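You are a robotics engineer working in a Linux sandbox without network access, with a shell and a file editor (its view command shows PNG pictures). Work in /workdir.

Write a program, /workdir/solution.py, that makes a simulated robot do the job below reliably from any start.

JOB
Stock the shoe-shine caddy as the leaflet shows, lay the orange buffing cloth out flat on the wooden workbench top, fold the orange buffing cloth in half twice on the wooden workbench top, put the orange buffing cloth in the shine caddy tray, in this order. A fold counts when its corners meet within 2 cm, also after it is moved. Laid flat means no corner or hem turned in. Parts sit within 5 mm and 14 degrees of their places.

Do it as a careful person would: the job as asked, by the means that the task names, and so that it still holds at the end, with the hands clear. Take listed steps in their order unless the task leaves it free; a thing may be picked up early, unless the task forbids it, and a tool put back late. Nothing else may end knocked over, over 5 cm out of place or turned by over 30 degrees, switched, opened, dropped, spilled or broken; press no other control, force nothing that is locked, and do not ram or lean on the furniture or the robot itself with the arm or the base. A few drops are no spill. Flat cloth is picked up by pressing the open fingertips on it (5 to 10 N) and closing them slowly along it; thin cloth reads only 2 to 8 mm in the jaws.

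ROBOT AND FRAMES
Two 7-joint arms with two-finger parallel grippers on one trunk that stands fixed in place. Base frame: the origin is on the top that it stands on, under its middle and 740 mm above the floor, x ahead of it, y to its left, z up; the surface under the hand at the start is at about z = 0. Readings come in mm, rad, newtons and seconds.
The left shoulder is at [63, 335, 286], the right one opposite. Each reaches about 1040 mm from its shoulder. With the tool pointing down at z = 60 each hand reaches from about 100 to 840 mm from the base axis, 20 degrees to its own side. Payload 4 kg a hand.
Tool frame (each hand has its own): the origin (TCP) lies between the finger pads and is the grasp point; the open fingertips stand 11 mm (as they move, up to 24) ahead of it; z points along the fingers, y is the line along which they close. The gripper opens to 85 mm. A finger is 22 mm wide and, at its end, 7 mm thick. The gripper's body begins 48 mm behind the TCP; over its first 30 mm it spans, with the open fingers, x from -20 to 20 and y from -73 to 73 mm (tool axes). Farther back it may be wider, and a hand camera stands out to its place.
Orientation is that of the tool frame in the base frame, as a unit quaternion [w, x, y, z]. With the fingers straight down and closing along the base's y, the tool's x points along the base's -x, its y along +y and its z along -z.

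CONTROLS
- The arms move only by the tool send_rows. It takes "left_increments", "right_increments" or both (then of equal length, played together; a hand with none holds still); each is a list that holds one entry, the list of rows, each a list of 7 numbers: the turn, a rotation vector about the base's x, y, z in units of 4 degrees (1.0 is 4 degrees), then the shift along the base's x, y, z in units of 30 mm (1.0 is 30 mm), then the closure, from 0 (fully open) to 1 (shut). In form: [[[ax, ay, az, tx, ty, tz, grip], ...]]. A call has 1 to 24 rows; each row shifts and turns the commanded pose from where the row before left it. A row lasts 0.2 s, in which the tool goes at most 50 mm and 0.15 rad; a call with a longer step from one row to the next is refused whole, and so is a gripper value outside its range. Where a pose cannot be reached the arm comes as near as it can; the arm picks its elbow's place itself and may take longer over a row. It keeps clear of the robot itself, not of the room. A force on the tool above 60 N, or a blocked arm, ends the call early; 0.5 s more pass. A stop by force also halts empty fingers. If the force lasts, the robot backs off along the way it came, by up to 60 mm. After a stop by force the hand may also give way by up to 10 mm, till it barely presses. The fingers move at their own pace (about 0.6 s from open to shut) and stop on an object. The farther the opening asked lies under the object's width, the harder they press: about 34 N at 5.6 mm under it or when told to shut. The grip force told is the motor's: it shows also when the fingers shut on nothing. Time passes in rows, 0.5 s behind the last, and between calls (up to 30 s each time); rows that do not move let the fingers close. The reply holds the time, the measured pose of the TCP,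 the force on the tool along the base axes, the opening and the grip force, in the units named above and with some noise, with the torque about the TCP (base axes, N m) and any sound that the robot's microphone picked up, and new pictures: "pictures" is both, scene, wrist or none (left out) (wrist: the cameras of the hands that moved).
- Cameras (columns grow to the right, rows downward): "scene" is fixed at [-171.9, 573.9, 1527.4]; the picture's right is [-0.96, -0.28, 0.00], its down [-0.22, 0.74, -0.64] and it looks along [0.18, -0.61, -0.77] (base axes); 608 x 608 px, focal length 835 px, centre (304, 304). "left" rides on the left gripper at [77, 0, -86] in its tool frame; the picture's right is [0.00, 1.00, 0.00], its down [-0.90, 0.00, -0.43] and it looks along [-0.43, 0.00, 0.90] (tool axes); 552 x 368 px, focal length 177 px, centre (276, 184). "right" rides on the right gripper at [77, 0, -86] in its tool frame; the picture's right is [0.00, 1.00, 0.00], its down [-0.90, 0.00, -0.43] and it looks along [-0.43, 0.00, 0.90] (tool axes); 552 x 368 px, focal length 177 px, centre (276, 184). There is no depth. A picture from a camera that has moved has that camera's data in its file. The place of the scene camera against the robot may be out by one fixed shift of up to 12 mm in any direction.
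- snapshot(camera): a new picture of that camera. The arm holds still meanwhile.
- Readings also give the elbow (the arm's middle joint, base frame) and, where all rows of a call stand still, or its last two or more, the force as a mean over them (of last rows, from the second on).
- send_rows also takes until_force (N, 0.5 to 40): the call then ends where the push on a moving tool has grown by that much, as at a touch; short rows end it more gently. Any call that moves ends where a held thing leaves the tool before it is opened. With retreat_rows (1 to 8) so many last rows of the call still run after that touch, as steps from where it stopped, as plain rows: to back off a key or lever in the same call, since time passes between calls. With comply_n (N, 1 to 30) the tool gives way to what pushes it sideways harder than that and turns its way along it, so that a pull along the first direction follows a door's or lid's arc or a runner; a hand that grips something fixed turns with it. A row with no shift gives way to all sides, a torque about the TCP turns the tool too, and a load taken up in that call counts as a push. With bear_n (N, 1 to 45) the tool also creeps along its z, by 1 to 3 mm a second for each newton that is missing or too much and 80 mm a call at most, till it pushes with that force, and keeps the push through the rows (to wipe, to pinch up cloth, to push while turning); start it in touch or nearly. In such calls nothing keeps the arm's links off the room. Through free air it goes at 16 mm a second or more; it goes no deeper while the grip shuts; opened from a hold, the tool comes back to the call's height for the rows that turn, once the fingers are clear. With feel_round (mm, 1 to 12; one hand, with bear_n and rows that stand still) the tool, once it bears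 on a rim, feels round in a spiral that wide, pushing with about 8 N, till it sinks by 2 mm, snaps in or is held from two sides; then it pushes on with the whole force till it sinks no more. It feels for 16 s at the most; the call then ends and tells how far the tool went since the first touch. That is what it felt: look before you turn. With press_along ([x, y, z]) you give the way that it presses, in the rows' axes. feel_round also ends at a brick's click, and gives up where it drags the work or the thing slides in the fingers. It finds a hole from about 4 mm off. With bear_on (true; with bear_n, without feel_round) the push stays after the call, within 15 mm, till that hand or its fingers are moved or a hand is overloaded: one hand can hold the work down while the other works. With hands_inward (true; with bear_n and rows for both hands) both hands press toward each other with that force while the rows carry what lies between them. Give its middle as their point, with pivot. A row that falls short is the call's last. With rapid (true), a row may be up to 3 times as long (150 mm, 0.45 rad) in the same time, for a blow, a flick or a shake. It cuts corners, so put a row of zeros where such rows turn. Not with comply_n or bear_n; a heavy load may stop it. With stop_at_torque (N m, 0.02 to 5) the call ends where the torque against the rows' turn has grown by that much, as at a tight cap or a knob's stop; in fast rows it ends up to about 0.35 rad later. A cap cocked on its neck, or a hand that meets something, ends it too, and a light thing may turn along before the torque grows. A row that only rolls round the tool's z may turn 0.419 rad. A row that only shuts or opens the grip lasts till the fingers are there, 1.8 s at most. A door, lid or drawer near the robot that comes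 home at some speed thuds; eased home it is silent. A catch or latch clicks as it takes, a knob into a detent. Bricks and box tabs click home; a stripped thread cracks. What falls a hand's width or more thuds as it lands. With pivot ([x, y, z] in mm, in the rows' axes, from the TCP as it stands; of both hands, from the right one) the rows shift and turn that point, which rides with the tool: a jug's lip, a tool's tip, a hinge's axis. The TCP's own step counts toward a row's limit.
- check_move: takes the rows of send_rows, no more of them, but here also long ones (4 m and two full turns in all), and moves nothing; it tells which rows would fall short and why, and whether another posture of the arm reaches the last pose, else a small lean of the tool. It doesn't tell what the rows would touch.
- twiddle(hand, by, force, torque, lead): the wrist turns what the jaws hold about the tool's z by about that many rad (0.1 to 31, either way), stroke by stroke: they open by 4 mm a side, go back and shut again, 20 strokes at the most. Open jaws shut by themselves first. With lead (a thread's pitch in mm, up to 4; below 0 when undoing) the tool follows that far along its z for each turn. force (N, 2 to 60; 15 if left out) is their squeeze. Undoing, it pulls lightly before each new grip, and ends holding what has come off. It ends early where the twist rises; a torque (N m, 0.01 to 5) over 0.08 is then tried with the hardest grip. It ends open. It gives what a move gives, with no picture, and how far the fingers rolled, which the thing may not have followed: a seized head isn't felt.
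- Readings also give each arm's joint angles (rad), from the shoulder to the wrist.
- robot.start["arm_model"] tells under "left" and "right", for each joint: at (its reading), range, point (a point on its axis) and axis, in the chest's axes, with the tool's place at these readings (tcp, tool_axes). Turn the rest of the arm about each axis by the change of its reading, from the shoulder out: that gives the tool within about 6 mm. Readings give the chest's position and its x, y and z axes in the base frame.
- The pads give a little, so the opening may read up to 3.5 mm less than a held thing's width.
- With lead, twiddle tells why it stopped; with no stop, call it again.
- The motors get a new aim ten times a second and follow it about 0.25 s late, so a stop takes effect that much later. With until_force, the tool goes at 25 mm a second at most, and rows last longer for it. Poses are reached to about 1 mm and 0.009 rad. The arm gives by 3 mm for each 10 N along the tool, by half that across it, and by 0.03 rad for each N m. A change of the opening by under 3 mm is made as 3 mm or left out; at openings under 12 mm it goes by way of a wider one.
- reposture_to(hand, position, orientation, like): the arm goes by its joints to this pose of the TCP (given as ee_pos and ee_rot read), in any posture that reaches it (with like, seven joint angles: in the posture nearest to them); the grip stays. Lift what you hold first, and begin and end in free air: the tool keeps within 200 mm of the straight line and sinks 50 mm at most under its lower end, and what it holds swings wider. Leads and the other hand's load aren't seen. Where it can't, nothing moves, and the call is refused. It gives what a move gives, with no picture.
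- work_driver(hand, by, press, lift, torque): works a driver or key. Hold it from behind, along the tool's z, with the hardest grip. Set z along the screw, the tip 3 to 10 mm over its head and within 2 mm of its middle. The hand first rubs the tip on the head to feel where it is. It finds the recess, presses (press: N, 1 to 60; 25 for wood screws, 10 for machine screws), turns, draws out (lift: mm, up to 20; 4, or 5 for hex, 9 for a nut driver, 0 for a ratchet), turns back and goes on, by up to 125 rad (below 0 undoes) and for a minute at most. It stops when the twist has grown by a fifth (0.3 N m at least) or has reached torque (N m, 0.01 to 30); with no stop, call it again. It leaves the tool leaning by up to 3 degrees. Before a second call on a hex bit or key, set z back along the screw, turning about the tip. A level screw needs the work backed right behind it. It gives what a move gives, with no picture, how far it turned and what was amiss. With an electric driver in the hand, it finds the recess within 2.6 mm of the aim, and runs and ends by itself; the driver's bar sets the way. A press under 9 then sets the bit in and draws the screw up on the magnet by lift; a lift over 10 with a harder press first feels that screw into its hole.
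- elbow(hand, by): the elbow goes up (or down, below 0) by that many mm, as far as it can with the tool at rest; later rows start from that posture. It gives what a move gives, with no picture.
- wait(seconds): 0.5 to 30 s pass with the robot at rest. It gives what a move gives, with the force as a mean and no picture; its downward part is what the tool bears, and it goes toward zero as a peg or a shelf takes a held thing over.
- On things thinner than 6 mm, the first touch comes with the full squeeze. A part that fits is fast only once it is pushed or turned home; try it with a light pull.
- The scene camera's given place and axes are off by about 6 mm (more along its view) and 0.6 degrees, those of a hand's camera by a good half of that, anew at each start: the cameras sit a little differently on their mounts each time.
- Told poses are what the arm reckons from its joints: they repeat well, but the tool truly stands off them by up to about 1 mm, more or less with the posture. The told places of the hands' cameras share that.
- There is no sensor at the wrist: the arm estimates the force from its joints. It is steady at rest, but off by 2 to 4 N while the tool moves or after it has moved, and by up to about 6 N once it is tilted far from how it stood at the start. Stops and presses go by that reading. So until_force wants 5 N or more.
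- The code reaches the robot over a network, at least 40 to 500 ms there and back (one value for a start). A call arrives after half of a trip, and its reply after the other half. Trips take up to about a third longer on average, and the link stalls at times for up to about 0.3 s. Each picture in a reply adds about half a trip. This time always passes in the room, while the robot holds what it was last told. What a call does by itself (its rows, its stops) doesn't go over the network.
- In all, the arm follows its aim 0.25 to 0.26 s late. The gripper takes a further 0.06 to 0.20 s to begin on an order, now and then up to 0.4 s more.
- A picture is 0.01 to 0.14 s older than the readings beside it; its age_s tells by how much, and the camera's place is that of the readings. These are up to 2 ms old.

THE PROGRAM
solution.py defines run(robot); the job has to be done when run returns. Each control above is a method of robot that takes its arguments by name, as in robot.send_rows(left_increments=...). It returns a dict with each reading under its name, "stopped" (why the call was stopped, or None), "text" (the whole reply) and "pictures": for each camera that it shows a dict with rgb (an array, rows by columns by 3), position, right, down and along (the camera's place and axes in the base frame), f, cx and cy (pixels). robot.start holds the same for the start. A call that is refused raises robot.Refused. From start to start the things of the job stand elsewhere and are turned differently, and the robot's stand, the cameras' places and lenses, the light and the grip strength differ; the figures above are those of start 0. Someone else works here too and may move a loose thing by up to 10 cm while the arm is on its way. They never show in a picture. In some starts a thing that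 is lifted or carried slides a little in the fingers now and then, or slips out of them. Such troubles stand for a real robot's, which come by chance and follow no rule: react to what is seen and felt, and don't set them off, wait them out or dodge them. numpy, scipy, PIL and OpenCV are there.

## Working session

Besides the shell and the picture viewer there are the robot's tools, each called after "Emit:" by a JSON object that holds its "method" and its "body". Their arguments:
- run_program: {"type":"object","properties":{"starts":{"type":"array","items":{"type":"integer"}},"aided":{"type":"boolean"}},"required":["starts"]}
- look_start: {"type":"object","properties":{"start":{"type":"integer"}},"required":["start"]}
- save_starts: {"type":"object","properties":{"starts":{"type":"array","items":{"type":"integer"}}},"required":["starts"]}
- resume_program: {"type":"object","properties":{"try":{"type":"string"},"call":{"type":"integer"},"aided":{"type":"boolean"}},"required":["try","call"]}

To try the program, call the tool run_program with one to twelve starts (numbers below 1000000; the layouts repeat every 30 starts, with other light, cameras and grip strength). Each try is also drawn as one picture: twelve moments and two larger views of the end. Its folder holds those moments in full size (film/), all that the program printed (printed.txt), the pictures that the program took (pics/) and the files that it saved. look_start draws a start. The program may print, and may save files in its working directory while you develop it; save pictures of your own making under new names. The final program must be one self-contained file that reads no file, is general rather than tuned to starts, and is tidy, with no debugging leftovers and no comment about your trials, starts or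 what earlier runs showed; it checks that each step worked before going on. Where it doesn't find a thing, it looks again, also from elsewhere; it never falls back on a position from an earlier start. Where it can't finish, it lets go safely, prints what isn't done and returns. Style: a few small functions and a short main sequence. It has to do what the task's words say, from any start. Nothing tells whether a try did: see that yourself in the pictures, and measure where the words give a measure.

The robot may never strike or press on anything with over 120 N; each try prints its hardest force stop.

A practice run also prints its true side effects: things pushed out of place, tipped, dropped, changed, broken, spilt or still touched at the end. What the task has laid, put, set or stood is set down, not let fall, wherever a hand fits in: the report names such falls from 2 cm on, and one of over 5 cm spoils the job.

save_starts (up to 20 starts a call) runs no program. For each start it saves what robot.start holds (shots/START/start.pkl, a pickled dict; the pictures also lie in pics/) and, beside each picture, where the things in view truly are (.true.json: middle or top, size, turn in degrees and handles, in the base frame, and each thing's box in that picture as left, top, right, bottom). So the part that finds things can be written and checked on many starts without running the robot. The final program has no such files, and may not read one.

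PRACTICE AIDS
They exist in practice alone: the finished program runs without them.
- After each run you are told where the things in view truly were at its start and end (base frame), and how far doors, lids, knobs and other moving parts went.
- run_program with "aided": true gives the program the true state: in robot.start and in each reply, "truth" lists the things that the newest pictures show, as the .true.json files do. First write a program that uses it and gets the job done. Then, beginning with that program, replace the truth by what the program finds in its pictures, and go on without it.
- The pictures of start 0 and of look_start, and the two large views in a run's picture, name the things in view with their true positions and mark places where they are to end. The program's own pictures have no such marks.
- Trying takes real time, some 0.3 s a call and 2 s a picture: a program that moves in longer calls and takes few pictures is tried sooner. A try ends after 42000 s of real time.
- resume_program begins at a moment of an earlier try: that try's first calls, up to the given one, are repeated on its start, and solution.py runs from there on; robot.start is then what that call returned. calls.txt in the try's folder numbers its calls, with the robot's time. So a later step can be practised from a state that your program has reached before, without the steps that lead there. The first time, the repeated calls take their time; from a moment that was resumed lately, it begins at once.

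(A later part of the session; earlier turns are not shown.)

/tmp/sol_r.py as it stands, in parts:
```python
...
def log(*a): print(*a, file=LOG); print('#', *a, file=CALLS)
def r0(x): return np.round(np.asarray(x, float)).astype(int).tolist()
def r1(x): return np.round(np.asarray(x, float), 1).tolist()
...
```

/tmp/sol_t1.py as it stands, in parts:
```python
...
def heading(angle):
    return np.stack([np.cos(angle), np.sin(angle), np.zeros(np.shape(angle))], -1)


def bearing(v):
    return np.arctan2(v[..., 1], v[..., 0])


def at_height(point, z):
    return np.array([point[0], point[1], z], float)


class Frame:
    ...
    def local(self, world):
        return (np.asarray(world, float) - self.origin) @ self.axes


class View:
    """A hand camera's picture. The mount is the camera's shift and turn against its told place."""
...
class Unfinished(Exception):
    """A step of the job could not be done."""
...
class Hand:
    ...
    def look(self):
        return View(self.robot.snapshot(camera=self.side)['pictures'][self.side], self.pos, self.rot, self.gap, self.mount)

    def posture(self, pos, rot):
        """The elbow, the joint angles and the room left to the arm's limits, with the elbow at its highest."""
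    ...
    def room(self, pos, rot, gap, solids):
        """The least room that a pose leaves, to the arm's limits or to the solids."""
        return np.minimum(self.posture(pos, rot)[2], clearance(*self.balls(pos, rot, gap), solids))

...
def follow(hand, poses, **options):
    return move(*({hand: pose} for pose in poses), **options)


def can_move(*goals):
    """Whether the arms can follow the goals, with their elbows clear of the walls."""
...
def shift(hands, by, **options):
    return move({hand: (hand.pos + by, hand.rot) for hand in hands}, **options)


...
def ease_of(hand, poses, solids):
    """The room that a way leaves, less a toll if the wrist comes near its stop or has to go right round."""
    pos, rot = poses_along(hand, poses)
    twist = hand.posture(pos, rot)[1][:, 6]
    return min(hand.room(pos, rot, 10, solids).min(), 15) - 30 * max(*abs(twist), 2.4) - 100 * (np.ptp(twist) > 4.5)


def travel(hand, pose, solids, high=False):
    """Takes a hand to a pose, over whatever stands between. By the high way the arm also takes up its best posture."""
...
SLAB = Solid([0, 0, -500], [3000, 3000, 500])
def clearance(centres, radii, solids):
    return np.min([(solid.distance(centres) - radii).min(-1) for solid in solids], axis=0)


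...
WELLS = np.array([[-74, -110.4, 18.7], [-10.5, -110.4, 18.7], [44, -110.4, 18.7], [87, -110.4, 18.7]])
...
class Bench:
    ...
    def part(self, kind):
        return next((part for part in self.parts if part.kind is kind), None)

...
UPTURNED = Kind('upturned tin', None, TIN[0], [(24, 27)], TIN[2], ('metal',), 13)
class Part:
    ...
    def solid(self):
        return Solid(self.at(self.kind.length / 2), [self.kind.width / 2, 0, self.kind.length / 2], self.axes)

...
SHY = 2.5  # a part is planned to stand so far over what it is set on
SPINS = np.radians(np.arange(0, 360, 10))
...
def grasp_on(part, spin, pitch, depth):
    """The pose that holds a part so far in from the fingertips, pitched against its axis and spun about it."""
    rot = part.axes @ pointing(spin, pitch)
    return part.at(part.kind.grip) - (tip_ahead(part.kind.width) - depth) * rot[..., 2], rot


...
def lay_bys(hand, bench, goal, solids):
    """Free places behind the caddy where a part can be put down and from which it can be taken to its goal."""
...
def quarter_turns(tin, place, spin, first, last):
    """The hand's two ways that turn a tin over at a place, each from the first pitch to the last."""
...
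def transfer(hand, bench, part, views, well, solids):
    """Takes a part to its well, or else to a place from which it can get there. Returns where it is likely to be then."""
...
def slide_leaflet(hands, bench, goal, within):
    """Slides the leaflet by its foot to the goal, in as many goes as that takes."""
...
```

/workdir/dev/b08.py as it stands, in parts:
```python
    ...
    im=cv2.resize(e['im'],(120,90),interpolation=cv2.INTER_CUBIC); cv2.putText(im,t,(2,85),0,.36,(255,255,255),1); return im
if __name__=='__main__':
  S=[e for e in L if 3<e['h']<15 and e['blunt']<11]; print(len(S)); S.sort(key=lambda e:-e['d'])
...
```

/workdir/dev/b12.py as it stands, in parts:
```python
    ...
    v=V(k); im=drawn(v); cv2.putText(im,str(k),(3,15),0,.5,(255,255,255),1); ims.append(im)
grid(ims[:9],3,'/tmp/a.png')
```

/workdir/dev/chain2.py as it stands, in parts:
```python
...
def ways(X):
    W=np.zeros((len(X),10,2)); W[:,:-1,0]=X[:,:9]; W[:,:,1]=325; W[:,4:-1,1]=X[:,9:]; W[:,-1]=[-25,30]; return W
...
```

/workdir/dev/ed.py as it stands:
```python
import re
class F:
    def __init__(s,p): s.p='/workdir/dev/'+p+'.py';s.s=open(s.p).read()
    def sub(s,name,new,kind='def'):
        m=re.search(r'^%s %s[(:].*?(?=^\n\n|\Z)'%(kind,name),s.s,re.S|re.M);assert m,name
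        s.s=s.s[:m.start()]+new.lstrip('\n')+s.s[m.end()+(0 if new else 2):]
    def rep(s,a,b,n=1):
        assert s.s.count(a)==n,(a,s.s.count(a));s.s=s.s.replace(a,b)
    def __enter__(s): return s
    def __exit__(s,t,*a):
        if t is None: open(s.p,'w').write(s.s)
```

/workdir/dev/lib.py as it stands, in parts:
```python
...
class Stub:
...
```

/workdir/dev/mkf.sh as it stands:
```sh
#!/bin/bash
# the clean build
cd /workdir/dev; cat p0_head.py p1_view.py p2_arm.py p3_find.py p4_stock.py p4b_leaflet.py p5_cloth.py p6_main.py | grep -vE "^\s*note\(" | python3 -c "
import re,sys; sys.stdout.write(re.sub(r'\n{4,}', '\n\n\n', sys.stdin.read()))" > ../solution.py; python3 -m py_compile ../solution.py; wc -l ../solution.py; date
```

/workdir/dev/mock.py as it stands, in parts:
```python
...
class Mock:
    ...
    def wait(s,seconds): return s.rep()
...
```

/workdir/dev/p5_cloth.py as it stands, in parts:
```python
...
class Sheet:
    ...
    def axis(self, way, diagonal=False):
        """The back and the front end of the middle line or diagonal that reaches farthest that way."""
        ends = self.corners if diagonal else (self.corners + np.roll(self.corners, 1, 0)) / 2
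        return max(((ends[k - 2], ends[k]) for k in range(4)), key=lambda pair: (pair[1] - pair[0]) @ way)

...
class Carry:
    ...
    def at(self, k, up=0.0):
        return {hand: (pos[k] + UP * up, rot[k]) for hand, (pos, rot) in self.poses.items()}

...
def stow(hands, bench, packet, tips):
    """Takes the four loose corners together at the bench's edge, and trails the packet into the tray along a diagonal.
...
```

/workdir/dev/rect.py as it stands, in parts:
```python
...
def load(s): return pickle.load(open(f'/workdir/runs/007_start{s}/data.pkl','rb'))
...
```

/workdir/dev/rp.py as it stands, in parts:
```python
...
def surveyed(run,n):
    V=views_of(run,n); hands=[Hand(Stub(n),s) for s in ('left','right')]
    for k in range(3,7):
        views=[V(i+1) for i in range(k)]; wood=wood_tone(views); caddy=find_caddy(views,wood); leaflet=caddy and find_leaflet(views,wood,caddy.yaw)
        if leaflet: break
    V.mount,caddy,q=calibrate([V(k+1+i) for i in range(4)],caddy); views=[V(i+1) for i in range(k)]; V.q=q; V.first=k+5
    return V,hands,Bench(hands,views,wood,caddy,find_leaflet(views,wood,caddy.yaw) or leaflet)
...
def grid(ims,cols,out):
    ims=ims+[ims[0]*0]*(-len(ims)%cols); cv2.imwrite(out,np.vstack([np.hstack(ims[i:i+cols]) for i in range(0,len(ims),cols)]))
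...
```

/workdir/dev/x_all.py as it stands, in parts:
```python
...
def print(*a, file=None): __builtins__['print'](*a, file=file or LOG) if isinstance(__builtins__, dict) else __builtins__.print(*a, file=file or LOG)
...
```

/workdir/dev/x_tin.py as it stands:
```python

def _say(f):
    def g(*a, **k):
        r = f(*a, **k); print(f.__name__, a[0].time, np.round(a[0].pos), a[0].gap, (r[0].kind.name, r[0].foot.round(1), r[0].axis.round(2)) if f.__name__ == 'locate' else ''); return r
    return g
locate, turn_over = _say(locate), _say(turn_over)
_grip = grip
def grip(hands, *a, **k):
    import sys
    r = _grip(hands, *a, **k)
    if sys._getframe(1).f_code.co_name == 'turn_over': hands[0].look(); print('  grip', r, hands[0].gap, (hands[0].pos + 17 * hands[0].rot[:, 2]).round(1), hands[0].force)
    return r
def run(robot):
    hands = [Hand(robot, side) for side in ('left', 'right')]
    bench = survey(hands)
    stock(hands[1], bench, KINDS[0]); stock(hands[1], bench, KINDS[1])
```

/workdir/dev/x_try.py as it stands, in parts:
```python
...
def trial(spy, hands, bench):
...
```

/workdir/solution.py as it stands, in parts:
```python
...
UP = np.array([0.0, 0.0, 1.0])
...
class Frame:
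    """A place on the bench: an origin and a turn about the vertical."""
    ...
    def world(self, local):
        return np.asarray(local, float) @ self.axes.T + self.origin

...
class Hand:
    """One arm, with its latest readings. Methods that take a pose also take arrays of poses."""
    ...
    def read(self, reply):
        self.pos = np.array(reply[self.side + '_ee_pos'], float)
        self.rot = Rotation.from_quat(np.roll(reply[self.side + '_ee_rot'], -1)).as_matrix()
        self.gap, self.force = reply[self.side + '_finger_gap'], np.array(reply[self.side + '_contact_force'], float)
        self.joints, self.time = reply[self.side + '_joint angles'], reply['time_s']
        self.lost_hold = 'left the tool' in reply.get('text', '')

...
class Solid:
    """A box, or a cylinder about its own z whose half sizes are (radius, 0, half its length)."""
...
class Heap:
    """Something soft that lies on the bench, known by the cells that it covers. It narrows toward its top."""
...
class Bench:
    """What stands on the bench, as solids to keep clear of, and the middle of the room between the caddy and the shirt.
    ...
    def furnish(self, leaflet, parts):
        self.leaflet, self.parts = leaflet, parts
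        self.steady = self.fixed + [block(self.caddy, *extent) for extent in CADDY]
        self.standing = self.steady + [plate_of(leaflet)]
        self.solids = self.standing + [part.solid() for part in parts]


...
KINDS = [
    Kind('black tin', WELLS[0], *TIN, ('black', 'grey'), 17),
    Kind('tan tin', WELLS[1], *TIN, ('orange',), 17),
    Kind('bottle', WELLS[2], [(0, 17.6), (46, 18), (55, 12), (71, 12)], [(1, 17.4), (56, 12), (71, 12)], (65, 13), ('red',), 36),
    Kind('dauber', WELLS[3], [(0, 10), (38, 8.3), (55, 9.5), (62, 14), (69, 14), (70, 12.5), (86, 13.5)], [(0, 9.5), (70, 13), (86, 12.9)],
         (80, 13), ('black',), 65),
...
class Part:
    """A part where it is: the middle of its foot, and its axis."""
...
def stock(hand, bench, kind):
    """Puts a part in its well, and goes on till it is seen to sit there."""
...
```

```bash
cd /workdir/dev; cat > mkres.py <<'E'
# mkres.py RUN N tail : clean build + embedded survey + tail (defines trial(hands, bench))
from rp import *
import zlib,base64,subprocess
run,n,tail=sys.argv[1],int(sys.argv[2]),sys.argv[3]
V,hands,b=surveyed(run,n); F=lambda f:[*map(float,f.origin[:2]),float(f.yaw)]
d=dict(model=Stub(n).start['arm_model'],mount=V.mount,wood=b.wood,caddy=F(b.caddy),brink=F(b.brink),leaflet=F(b.leaflet),top=b.top,middle=b.middle,fixed=[(s.centre,s.half,s.axes) if isinstance(s,Solid) else s.nearness>999 for s in b.fixed])
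subprocess.run(['bash','mkf.sh'])
open('../solution.py','a').write('''
def run(robot):
    import zlib, base64, pickle
    d = pickle.loads(zlib.decompress(base64.b64decode(%r)))
    class R:
        start = {'arm_model': d['model'], **robot.start, **robot.wait(seconds=0.5)}
        def __getattr__(s, k): return getattr(robot, k)
    hands = [Hand(R(), s) for s in ('left', 'right')]; hands[1].mount = d['mount']; b = Bench.__new__(Bench)
    b.wood, b.caddy, b.brink, b.top, b.middle = d['wood'], Frame(*d['caddy']), Frame(*d['brink']), d['top'], d['middle']; b.frame = b.caddy
    b.fixed = [Solid(*s) if isinstance(s, tuple) else Heap(s) for s in d['fixed']]; b.home = Frame(*d['leaflet'])
    for h in hands: h.opening, h.walls = (h.gap if h.gap > 20 else 0), b.fixed[-4:]
    b.furnish(Frame(*b.caddy.world([170, 345, 0])[:2], b.caddy.yaw), [Part(k, b.caddy.world(k.well), UP) for k in KINDS])
    trial(hands, b)
'''%base64.b64encode(zlib.compress(pickle.dumps(d)))+open(tail+'.py').read())
E
python3 - <<'E'
s=open('x_tin.py').read(); s=s[:s.index('def run(')]+'''def trial(hands, bench):
    bench.furnish(bench.home, bench.parts[:1] + [Part(KINDS[1], [82, -737, 12], UP)])
    stock(hands[1], bench, KINDS[1])
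'''
open('x_tin.py','w').write(s)
E
python3 mkres.py 072 98 x_tin
```

```text
2037 ../solution.py
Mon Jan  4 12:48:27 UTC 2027
```

Emit:
{"method": "resume_program", "body": {"try": "072_start98", "call": 98}}

```text
start 98: the program crashed; ended at 222 s after 18 calls; force stops 0; side effects: none; picture: runs/074_start98/film.png
truly, at the start (base frame, mm): black polish tin middle [5.0, -698.0, 24.0], turned 142.0 degrees; tan polish tin middle [98.0, -798.0, 12.0], turned 63.0 degrees; leather cream bottle middle [93.0, -717.0, 48.0], turned 1.0 degrees; polish dauber middle [231.0, -811.0, 13.0], turned -1.0 degrees; orange buffing cloth middle [208.0, -179.0, 20.0], its own corners [[169.0, -154.0, 1.0], [117.0, -224.0, 10.0], [251.0, -134.0, 19.0], [269.0, -74.0, 10.0]], 20% lying open; wooden workbench top top [340.0, -340.0, 0.0], turned -90.0 degrees; shine caddy tray top [181.0, -535.0, 18.0], turned -90.0 degrees; caddy leaflet middle [429.0, -290.0, 133.0], turned -90.0 degrees; blue work t-shirt middle [482.0, 143.0, 44.0], its own corners (two of the hem, then the upper outer ends) [[388.0, 135.0, 4.0], [492.0, 161.0, 2.0], [401.0, 14.0, 12.0], [413.0, 202.0, 1.0]], the middle of its top edge [592.0, 111.0, 4.0], 12% lying open; wooden shine caddy middle [145.0, -535.0, 28.0], turned -90.0 degrees; shining board middle [145.0, -590.0, 6.0], turned -90.0 degrees
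truly, at the end (base frame, mm): black polish tin middle [35.0, -460.0, 30.0], turned 122.0 degrees; tan polish tin middle [92.0, -892.0, 12.0], turned -69.0 degrees; leather cream bottle middle [93.0, -717.0, 48.0], turned 1.0 degrees; polish dauber middle [231.0, -811.0, 13.0], turned -1.0 degrees; orange buffing cloth middle [208.0, -179.0, 20.0], its own corners [[169.0, -154.0, 1.0], [117.0, -224.0, 10.0], [251.0, -134.0, 19.0], [269.0, -74.0, 10.0]], 20% lying open; wooden workbench top top [340.0, -340.0, 0.0], turned -90.0 degrees; shine caddy tray top [181.0, -535.0, 18.0], turned -90.0 degrees; shining board middle [145.0, -590.0, 6.0], turned -90.0 degrees; wooden shine caddy middle [145.0, -535.0, 28.0], turned -90.0 degrees
locate 221.1 [  82. -737.  165.] 84.8 ('tan tin', array([  91.2, -890.4,   23.9]), array([-0.02,  0.05, -1.  ]))
Traceback (most recent call last):
  File "solution.py", line 2050, in run
    trial(hands, b)
    ~~~~~^^^^^^^^^^
  File "solution.py", line 2065, in trial
    stock(hands[1], bench, KINDS[1])
    ~~~~~^^^^^^^^^^^^^^^^^^^^^^^^^^^
  File "solution.py", line 1125, in stock
    turn_over(hand, part, lay_bys(hand, bench, well, solids), solids)
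    ~~~~~~~~~^^^^^^^^^^^^^^^^^^^^^^^^^^^^^^^^^^^^^^^^^^^^^^^^^^^^^^^^
  File "solution.py", line 2054, in g
    r = f(*a, **k); print(f.__name__, a[0].time, np.round(a[0].pos), a[0].gap, (r[0].kind.name, r[0].foot.round(1), r[0].axis.round(2)) if f.__name__ == 'locate' else ''); return r
  File "solution.py", line 1095, in turn_over
    raise Unfinished(f'the {part.kind.name} lies on its lid, out of reach')
<run_path>.Unfinished: the tan tin lies on its lid, out of reach
```

```bash
cd /workdir/dev; tail -16 ../runs/074_start98/calls.txt | tr '\n' ';'; cat > b17.py <<'E'
from rp import *
for n in (98,96):
  V,hands,b=surveyed('072',n); hand=hands[1]; part=Part(KINDS[1],b.caddy.world([357,-52,24]),-UP); others=[Part(KINDS[0],b.caddy.world(WELLS[0]),UP),Part(KINDS[2],b.caddy.world([182,-52,12]),UP)]
  b.furnish(b.leaflet,others+[part]); solids=[SLAB]+b.standing+[o.solid() for o in others]; well=Part(KINDS[1],b.caddy.world(WELLS[1])+SHY*UP,UP)
  places=lay_bys(hand,b,well,solids); print([r0(p.foot) for p in places]); tin=Part(UPTURNED,part.at(24),UP); hand.opening=74
  def ease(ways):
        pos, rot = (np.array(values) for values in zip(*ways[0], *ways[1]))
        return min(hand.room(pos + 3 * UP, rot, hand.opening, solids).min(), 4) - abs(hand.posture(pos, rot)[1][:, 4:]).max(0).sum()
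  plans=[(quarter_turns(tin,p,s,*q),r0(p.foot),r1(s),q) for p,s,q in product(places,SPINS[::2],permutations((-.6,.97)))]
  for w,*r in sorted(plans,key=lambda p:-ease(p[0]))[:5]:
    pos,rot=(np.array(v) for v in zip(*w[0],*w[1])); print(r,r1(ease(w)),r1(ease_of(hand,w[0]+w[1],solids)),r0(hand.room(pos,rot,74,solids)),r0(hand.posture(pos,rot)[2]),r1(hand.posture(pos,rot)[1][[0,3],4:]))
E
python3 b17.py
```

```text
101 198.9 s reposture_to;102 199.9 s send_rows;103 200.1 s snapshot;104 200.5 s check_move;105 202.2 s send_rows;106 202.5 s snapshot;107 202.9 s check_move;108 204.8 s send_rows;109 205.0 s snapshot;110 210.7 s send_rows;111 213.9 s reposture_to;112 215.4 s send_rows;113 215.6 s snapshot;114 216.0 s check_move;115 221.1 s send_rows;116 221.3 s snapshot;[[244, -706, 14], [244, -834, 2]]
[[244, -706, 14], 0.7, (-0.6, 0.97)] -0.5 -69.4 [11, 40, 42, 43, 18, 16, 26, 33, 3] [173, 166, 148, 86, 92, 127, 134, 89, 94] [[0.8, 0.6, -1.9], [-0.5, 1.5, -0.7]]
[[244, -706, 14], 3.1, (-0.6, 0.97)] -0.7 -69.4 [11, 41, 44, 32, 16, 16, 23, 21, 3] [145, 120, 138, 64, 70, 116, 131, 67, 73] [[-0.4, 1.1, 2.0], [0.4, 1.6, 0.6]]
[[244, -706, 14], 3.5, (-0.6, 0.97)] -2.0 -69.4 [11, 44, 42, 32, 13, 18, 28, 21, 0] [90, 77, 147, 100, 106, 126, 132, 103, 108] [[-0.3, 1.3, 2.1], [0.5, 1.4, 0.7]]
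[[244, -706, 14], 2.4, (-0.6, 0.97)] -2.3 -70.9 [11, 41, 45, 5, 11, 16, 22, 8, 3] [161, 161, 45, 5, 11, 20, 22, 8, 13] [[-1.0, 0.6, 2.0], [0.1, 2.0, 0.4]]
[[244, -706, 14], 1.0, (-0.6, 0.97)] -2.4 -79.4 [11, 42, 45, 48, 18, 21, 33, 33, 3] [47, 153, 129, 51, 57, 93, 111, 54, 59] [[2.0, 0.4, -2.7], [-0.3, 1.7, -0.6]]
[[602, -608, 14], [693, -699, 2]]
[[602, -608, 14], 1.4, (-0.6, 0.97)] -13.1 -80.8 [11, 36, 41, -6, -8, 15, 25, -7, -9] [45, 36, 135, -6, -8, 147, 146, -7, -9] [[0.4, 1.0, -1.3], [-0.7, 2.1, -1.2]]
[[602, -608, 14], 4.9, (0.97, -0.6)] -24.7 -90.8 [-19, 44, 41, -8, -6, 8, 15, -7, -6] [147, 153, 158, -8, -6, 163, 162, -7, -6] [[1.7, 0.7, 0.8], [-0.3, 2.1, 2.1]]
[[602, -608, 14], 4.5, (0.97, -0.6)] -29.4 -98.3 [-16, 51, 25, 40, 24, -26, -15, 33, 17] [62, 67, 111, 40, 42, 123, 121, 41, 43] [[1.0, 1.1, 1.3], [-0.3, 1.6, 2.0]]
[[602, -608, 14], 1.0, (-0.6, 0.97)] -31.1 -98.3 [-19, -26, 44, -14, -14, 14, 23, -14, -14] [-19, -26, 73, 75, 74, 84, 83, 75, 72] [[0.4, 1.6, -1.4], [-0.7, 1.5, -1.0]]
[[602, -608, 14], 0.3, (0.97, -0.6)] -34.1 -100.1 [-16, 45, 40, -20, -18, -28, -11, -19, -17] [40, 45, 169, -20, -18, 171, 171, -19, -17] [[-0.9, 1.2, -1.3], [0.3, 2.1, -2.2]]
```

```bash
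cd /workdir/dev; cat > e75.py <<'E'
from ed import F
with F('p4_stock') as f:
    f.sub('quarter_turns','''
def quarter_turns(tin, place, spin, first):
    """The hand's two ways that turn a tin over at a place; each begins at the same pitch."""
    def over(up, pitch):
        return grasp_on(Part(UPTURNED, place + up * UP, UP), spin, pitch, 3)

    (pos, rot), last = grasp_on(tin, spin, first, 3), first - np.sign(first) * np.pi / 2
    return ([(pos + UP, rot), (pos + 110 * UP, rot), over(110, first), over(52, last), over(22, last)],
            [over(15, first), over(38, first), over(38, last), over(8, last)])
''')
    f.sub('turn_over','''
def turn_over(hand, bench, part, solids):
    """Rights a tin that lies on its lid by two quarter turns. In between it stands on its rim, within the open fingers."""
    def ease(ways):
        pos, rot = (np.array(values) for values in zip(*ways[0], *ways[1]))
        return (hand.room(pos, rot, hand.opening, solids).min() > 2) * (10 - abs(hand.posture(pos, rot)[1][:, 4:]).max(0).sum())

    tin, hand.opening = Part(UPTURNED, part.at(UPTURNED.length), -part.axis), UPTURNED.width + 20
    places = bench.caddy.world([(u, v, z) for u, z in ((172, 12), (290, 0), (360, 0)) for v in (-100, -30, 40, 110)])
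    places = places[clearance(places[:, None] + 40 * UP, 0, solids) > 39]
    plans = [quarter_turns(tin, *choice) for choice in product(places, SPINS[::2], (-0.6, -0.75, 0.97, 0.82))]
    for ways in sorted(filter(ease, plans), key=ease, reverse=True)[:5]:
        if travel(hand, ways[0][1], solids + [tin.solid()], high=True) and can_move(*({hand: pose} for pose in ways[0] + ways[1])):
            break
    else:
        raise Unfinished(f'the {part.kind.name} lies on its lid, out of reach')
    for way in ways:
        held = follow(hand, way[:1], step=5, until_force=12) and grip([hand], 0) and abs(hand.gap - UPTURNED.width + 2) < 5
        if not (held and follow(hand, way[1:], step=14, angle=0.08)):
            break
        shift([hand], -11 * UP, step=2, until_force=7)
        grip([hand], UPTURNED.width + 7, rows=3)
    return Part(part.kind, at_height(hand.pos, 12), UP)
''')
    f.rep("""        if kind.flat and part.axis[2] < 0:
            turn_over(hand, part, lay_bys(hand, bench, well, solids), solids)
            part = Part(kind, at_height(hand.pos, 12), UP)
        else:
            part = transfer(hand, bench, part, views, well, solids)
""","""        upturned = kind.flat and part.axis[2] < 0
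        part = turn_over(hand, bench, part, solids) if upturned else transfer(hand, bench, part, views, well, solids)
""")
E
python3 e75.py; python3 mkres.py 072 98 x_tin
```

```text
2036 ../solution.py
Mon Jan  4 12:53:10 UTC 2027
```

Emit:
{"method": "resume_program", "body": {"try": "072_start98", "call": 98}}

```text
start 98: the program ran to its end; ended at 360 s after 84 calls; force stops 0; side effects: none; picture: runs/075_start98/film.png
truly, at the start (base frame, mm): black polish tin middle [5.0, -698.0, 24.0], turned 142.0 degrees; tan polish tin middle [98.0, -798.0, 12.0], turned 63.0 degrees; leather cream bottle middle [93.0, -717.0, 48.0], turned 1.0 degrees; polish dauber middle [231.0, -811.0, 13.0], turned -1.0 degrees; orange buffing cloth middle [208.0, -179.0, 20.0], its own corners [[169.0, -154.0, 1.0], [117.0, -224.0, 10.0], [251.0, -134.0, 19.0], [269.0, -74.0, 10.0]], 20% lying open; wooden workbench top top [340.0, -340.0, 0.0], turned -90.0 degrees; shine caddy tray top [181.0, -535.0, 18.0], turned -90.0 degrees; caddy leaflet middle [429.0, -290.0, 133.0], turned -90.0 degrees; blue work t-shirt middle [482.0, 143.0, 44.0], its own corners (two of the hem, then the upper outer ends) [[388.0, 135.0, 4.0], [492.0, 161.0, 2.0], [401.0, 14.0, 12.0], [413.0, 202.0, 1.0]], the middle of its top edge [592.0, 111.0, 4.0], 12% lying open; wooden shine caddy middle [145.0, -535.0, 28.0], turned -90.0 degrees; shining board middle [145.0, -590.0, 6.0], turned -90.0 degrees
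truly, at the end (base frame, mm): black polish tin middle [35.0, -460.0, 30.0], turned 122.0 degrees; tan polish tin middle [33.0, -525.0, 30.0], turned -131.0 degrees; leather cream bottle middle [93.0, -717.0, 48.0], turned 1.0 degrees; polish dauber middle [231.0, -811.0, 13.0], turned -1.0 degrees; orange buffing cloth middle [208.0, -179.0, 20.0], its own corners [[169.0, -154.0, 1.0], [117.0, -224.0, 10.0], [251.0, -134.0, 19.0], [269.0, -74.0, 10.0]], 20% lying open; wooden workbench top top [340.0, -340.0, 0.0], turned -90.0 degrees; shine caddy tray top [181.0, -535.0, 18.0], turned -90.0 degrees; wooden shine caddy middle [145.0, -535.0, 28.0], turned -90.0 degrees; shining board middle [145.0, -590.0, 6.0], turned -90.0 degrees
locate 220.3 [  82. -737.  165.] 84.8 ('tan tin', array([  91. , -890.2,   23.9]), array([-0.02,  0.06, -1.  ]))
  grip True 53.5 [  91.1 -889.4   13. ] [1.4 0.  1. ]
  grip True 61.2 [ 114.  -894.    28.7] [-1.2 -0.9  2.6]
  grip True 53.2 [ 114.1 -894.    27.7] [1.  0.9 0.1]
  grip True 61.2 [ 113.9 -894.2   12.2] [-4.6 -0.3  1.4]
turn_over 274.2 [ 126. -894.   24.] 61.2 
locate 305.5 [ 126. -893.  164.] 85.2 ('tan tin', array([ 112.1, -894.7,    1.3]), array([0.01, 0.04, 1.  ]))
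locate 359.1 [  34. -523.  164.] 85.2 ('tan tin', array([  32.8, -524.2,   19.2]), array([0.01, 0.02, 1.  ]))
```

```bash
cd /workdir/dev; python3 - <<'E'
from rp import *
P=pickle.load(open('/tmp/peek72.pkl','rb'))[95]; _,pos,rot=P['views'][5]; tip=pos+24*rot[:,2]; yaw=bearing(-rot[:,2]); o=tip+18*heading(yaw)
open('x_stow.py','w').write('''
_follow, _grip = follow, grip
def follow(hand, poses, **k):
    r = _follow(hand, poses, **k); hand.look(); print('follow', r, hand.gap, (hand.pos + 24 * hand.rot[:, 2]).round(), hand.force); return r
_press = press_along
def press_along(hand, end, rot):
    t = hand.time; _press(hand, end, rot); print('press', round(hand.time - t), (hand.pos - end).round(), hand.lost_hold)
_read = Hand.read
def read(s, reply):
    if reply.get('stopped'): print('STOP', reply['stopped'])
    _read(s, reply)
Hand.read = read
def bring_to_brink(*a, **k): return Frame(%.1f, %.1f, %.3f), 188, 28
def look_for_caddy(*a): pass
def trial(hands, bench):
    hands[0].rest = hands[0].pos, hands[0].rot
    stow(hands, bench, None, None)
    slide_leaflet(hands, bench, bench.home, 20)
'''%(o[0],o[1],yaw)); print(o,yaw)
E
python3 mkres.py 072 95 x_stow
```

```text
[ -63.09747987 -164.36663151    4.58760115] -3.1325094990699496
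2036 ../solution.py
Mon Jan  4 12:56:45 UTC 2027
```

Emit:
{"method": "resume_program", "body": {"try": "072_start95", "call": 588}}

```text
start 95: the program ran to its end; ended at 1681 s after 89 calls; force stops 0; side effects: none; picture: runs/076_start95/film.png
truly, at the start (base frame, mm): black polish tin middle [-2.0, -763.0, 24.0], turned -179.0 degrees; tan polish tin middle [172.0, -764.0, 24.0], turned -26.0 degrees; leather cream bottle middle [78.0, -786.0, 36.0], turned -23.0 degrees; polish dauber middle [293.0, -745.0, 55.0], turned -73.0 degrees; orange buffing cloth middle [203.0, -126.0, 20.0], its own corners [[145.0, -83.0, 1.0], [104.0, -150.0, 32.0], [241.0, -98.0, 15.0], [267.0, -46.0, 9.0]], 22% lying open; wooden workbench top top [340.0, -340.0, 0.0], turned -90.0 degrees; shine caddy tray top [181.0, -535.0, 18.0], turned -90.0 degrees; shining board middle [145.0, -590.0, 6.0], turned -90.0 degrees; blue work t-shirt middle [482.0, 143.0, 44.0], its own corners (two of the hem, then the upper outer ends) [[388.0, 135.0, 4.0], [492.0, 161.0, 2.0], [401.0, 14.0, 12.0], [413.0, 202.0, 1.0]], the middle of its top edge [592.0, 111.0, 4.0], 12% lying open; wooden shine caddy middle [145.0, -535.0, 28.0], turned -90.0 degrees; caddy leaflet middle [492.0, -365.0, 133.0], turned -79.0 degrees
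truly, at the end (base frame, mm): black polish tin middle [34.0, -459.0, 30.0], turned 161.0 degrees; tan polish tin middle [36.0, -524.0, 30.0], turned -57.0 degrees; leather cream bottle middle [35.0, -579.0, 54.0], turned -34.0 degrees; polish dauber middle [35.0, -622.0, 61.0], turned -112.0 degrees; orange buffing cloth middle [191.0, -541.0, 23.0], its own corners [[254.0, -473.0, 29.0], [261.0, -475.0, 27.0], [257.0, -454.0, 28.0], [260.0, -462.0, 25.0]], 28% lying open; wooden workbench top top [340.0, -340.0, 0.0], turned -90.0 degrees; shine caddy tray top [181.0, -535.0, 18.0], turned -90.0 degrees; caddy leaflet middle [492.0, -369.0, 133.0], turned -79.0 degrees; blue work t-shirt middle [482.0, 143.0, 44.0], its own corners (two of the hem, then the upper outer ends) [[388.0, 135.0, 4.0], [492.0, 161.0, 2.0], [401.0, 14.0, 12.0], [413.0, 202.0, 1.0]], the middle of its top edge [592.0, 111.0, 4.0], 12% lying open
follow True 85.2 [-123. -165.    5.] [-1.   3.1 -4. ]
follow True 85.2 [ -46. -164.    4.] [-2.   2.4 -4.1]
follow True 18.4 [ -65. -164.    6.] [-2.1  1.1 -4. ]
follow True 4.0 [  46. -162.  329.] [-1.9  1.6 -4.5]
follow True 4.0 [  92. -693.  274.] [-0.9 -2.3 -3.5]
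follow True 4.0 [ 238. -479.   47.] [-0.8 -1.6 -2. ]
STOP stopped in row 3 (right hand): the held thing left the tool; the commanded pose is now the measured one
STOP stopped in row 4 (right hand): the held thing left the tool; the commanded pose is now the measured one
STOP stopped in row 3 (right hand): the held thing left the tool; the commanded pose is now the measured one
press 17 [ 3. -7. -2.] False
STOP stopped in row 8 (right hand): the held thing left the tool; the commanded pose is now the measured one
STOP stopped in row 6 (right hand): the held thing left the tool; the commanded pose is now the measured one
press 11 [ 2. -4. -2.] False
press 4 [ 1. -6.  1.] False
```

```bash
cd /workdir/dev; cat > b18.py <<'E'
from rp import *
P=pickle.load(open('/tmp/peek72.pkl','rb')); ims=[]; RES={87:17,88:17,90:25,91:14,92:16,93:38,94:11,95:21,96:22,97:16}
def frame_of_peek(d):
    _,pos,rot=d['views'][5]; tip=pos+24*rot[:,2]; yaw=bearing(-rot[:,2]); return Frame(*(tip+18*heading(yaw))[:2],yaw)
if __name__=='__main__':
  A,B=[],[]
  for n,d in P.items():
    F=frame_of_peek(d); v=View(*d['views'][3],85,d['mount']); print(n,[r0(F.local(View(*w,85,d['mount']).eye)) for w in d['views'][3:]])
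    X=F.world([[(x,y,3) for y in np.arange(-80,80,.5)] for x in np.arange(-65,45,.5)]); im=v.at(v.picture['rgb'],X)[:,:,::-1].copy()
    L=np.log(v.at(v.picture['rgb'].astype(np.float32),X).sum(-1)); e=cv2.GaussianBlur(L,(0,0),1.2)-cv2.GaussianBlur(L,(0,0),8)
    cv2.putText(im,f'{n}: {RES[n]}',(3,15),0,.5,(255,255,255),1); A.append(im); B.append(np.dstack([np.clip(128+e*900,0,255).astype(np.uint8)]*3))
  grid(A[:5]+B[:5]+A[5:]+B[5:],5,'/tmp/a.png')
E
python3 b18.py; python3 - <<'E'
from rp import *
fs=sorted(glob.glob('/workdir/runs/076_start95/pics/*_right.png')); print(len(fs),fs[-14:]); grid([cv2.imread(f) for f in fs if '/000_' not in f][-11:][:9],3,'/tmp/b.png')
E
```

```text
87 [[182, -79, 157], [168, -78, 22], [89, -78, 20]]
88 [[178, -81, 158], [164, -81, 22], [87, -81, 23]]
90 [[184, -74, 160], [170, -74, 23], [92, -74, 23]]
91 [[185, -79, 161], [172, -80, 23], [96, -79, 22]]
92 [[189, 79, 158], [173, 78, 19], [96, 79, 19]]
93 [[180, -74, 161], [169, -74, 24], [91, -74, 25]]
94 [[187, -79, 161], [173, -78, 24], [94, -79, 23]]
95 [[178, -76, 158], [165, -75, 24], [86, -75, 25]]
96 [[179, 73, 158], [164, 74, 23], [86, 75, 23]]
97 [[175, -74, 158], [162, -73, 24], [84, -74, 24]]
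12 ['/workdir/runs/076_start95/pics/650_right.png', '/workdir/runs/076_start95/pics/655_right.png', '/workdir/runs/076_start95/pics/657_right.png', '/workdir/runs/076_start95/pics/660_right.png', '/workdir/runs/076_start95/pics/663_right.png', '/workdir/runs/076_start95/pics/667_right.png', '/workdir/runs/076_start95/pics/670_right.png', '/workdir/runs/076_start95/pics/676_right.png', '/workdir/runs/076_start95/pics/680_right.png', '/workdir/runs/076_start95/pics/702_right.png', '/workdir/runs/076_start95/pics/723_right.png', '/workdir/runs/076_start95/pics/741_right.png']
```

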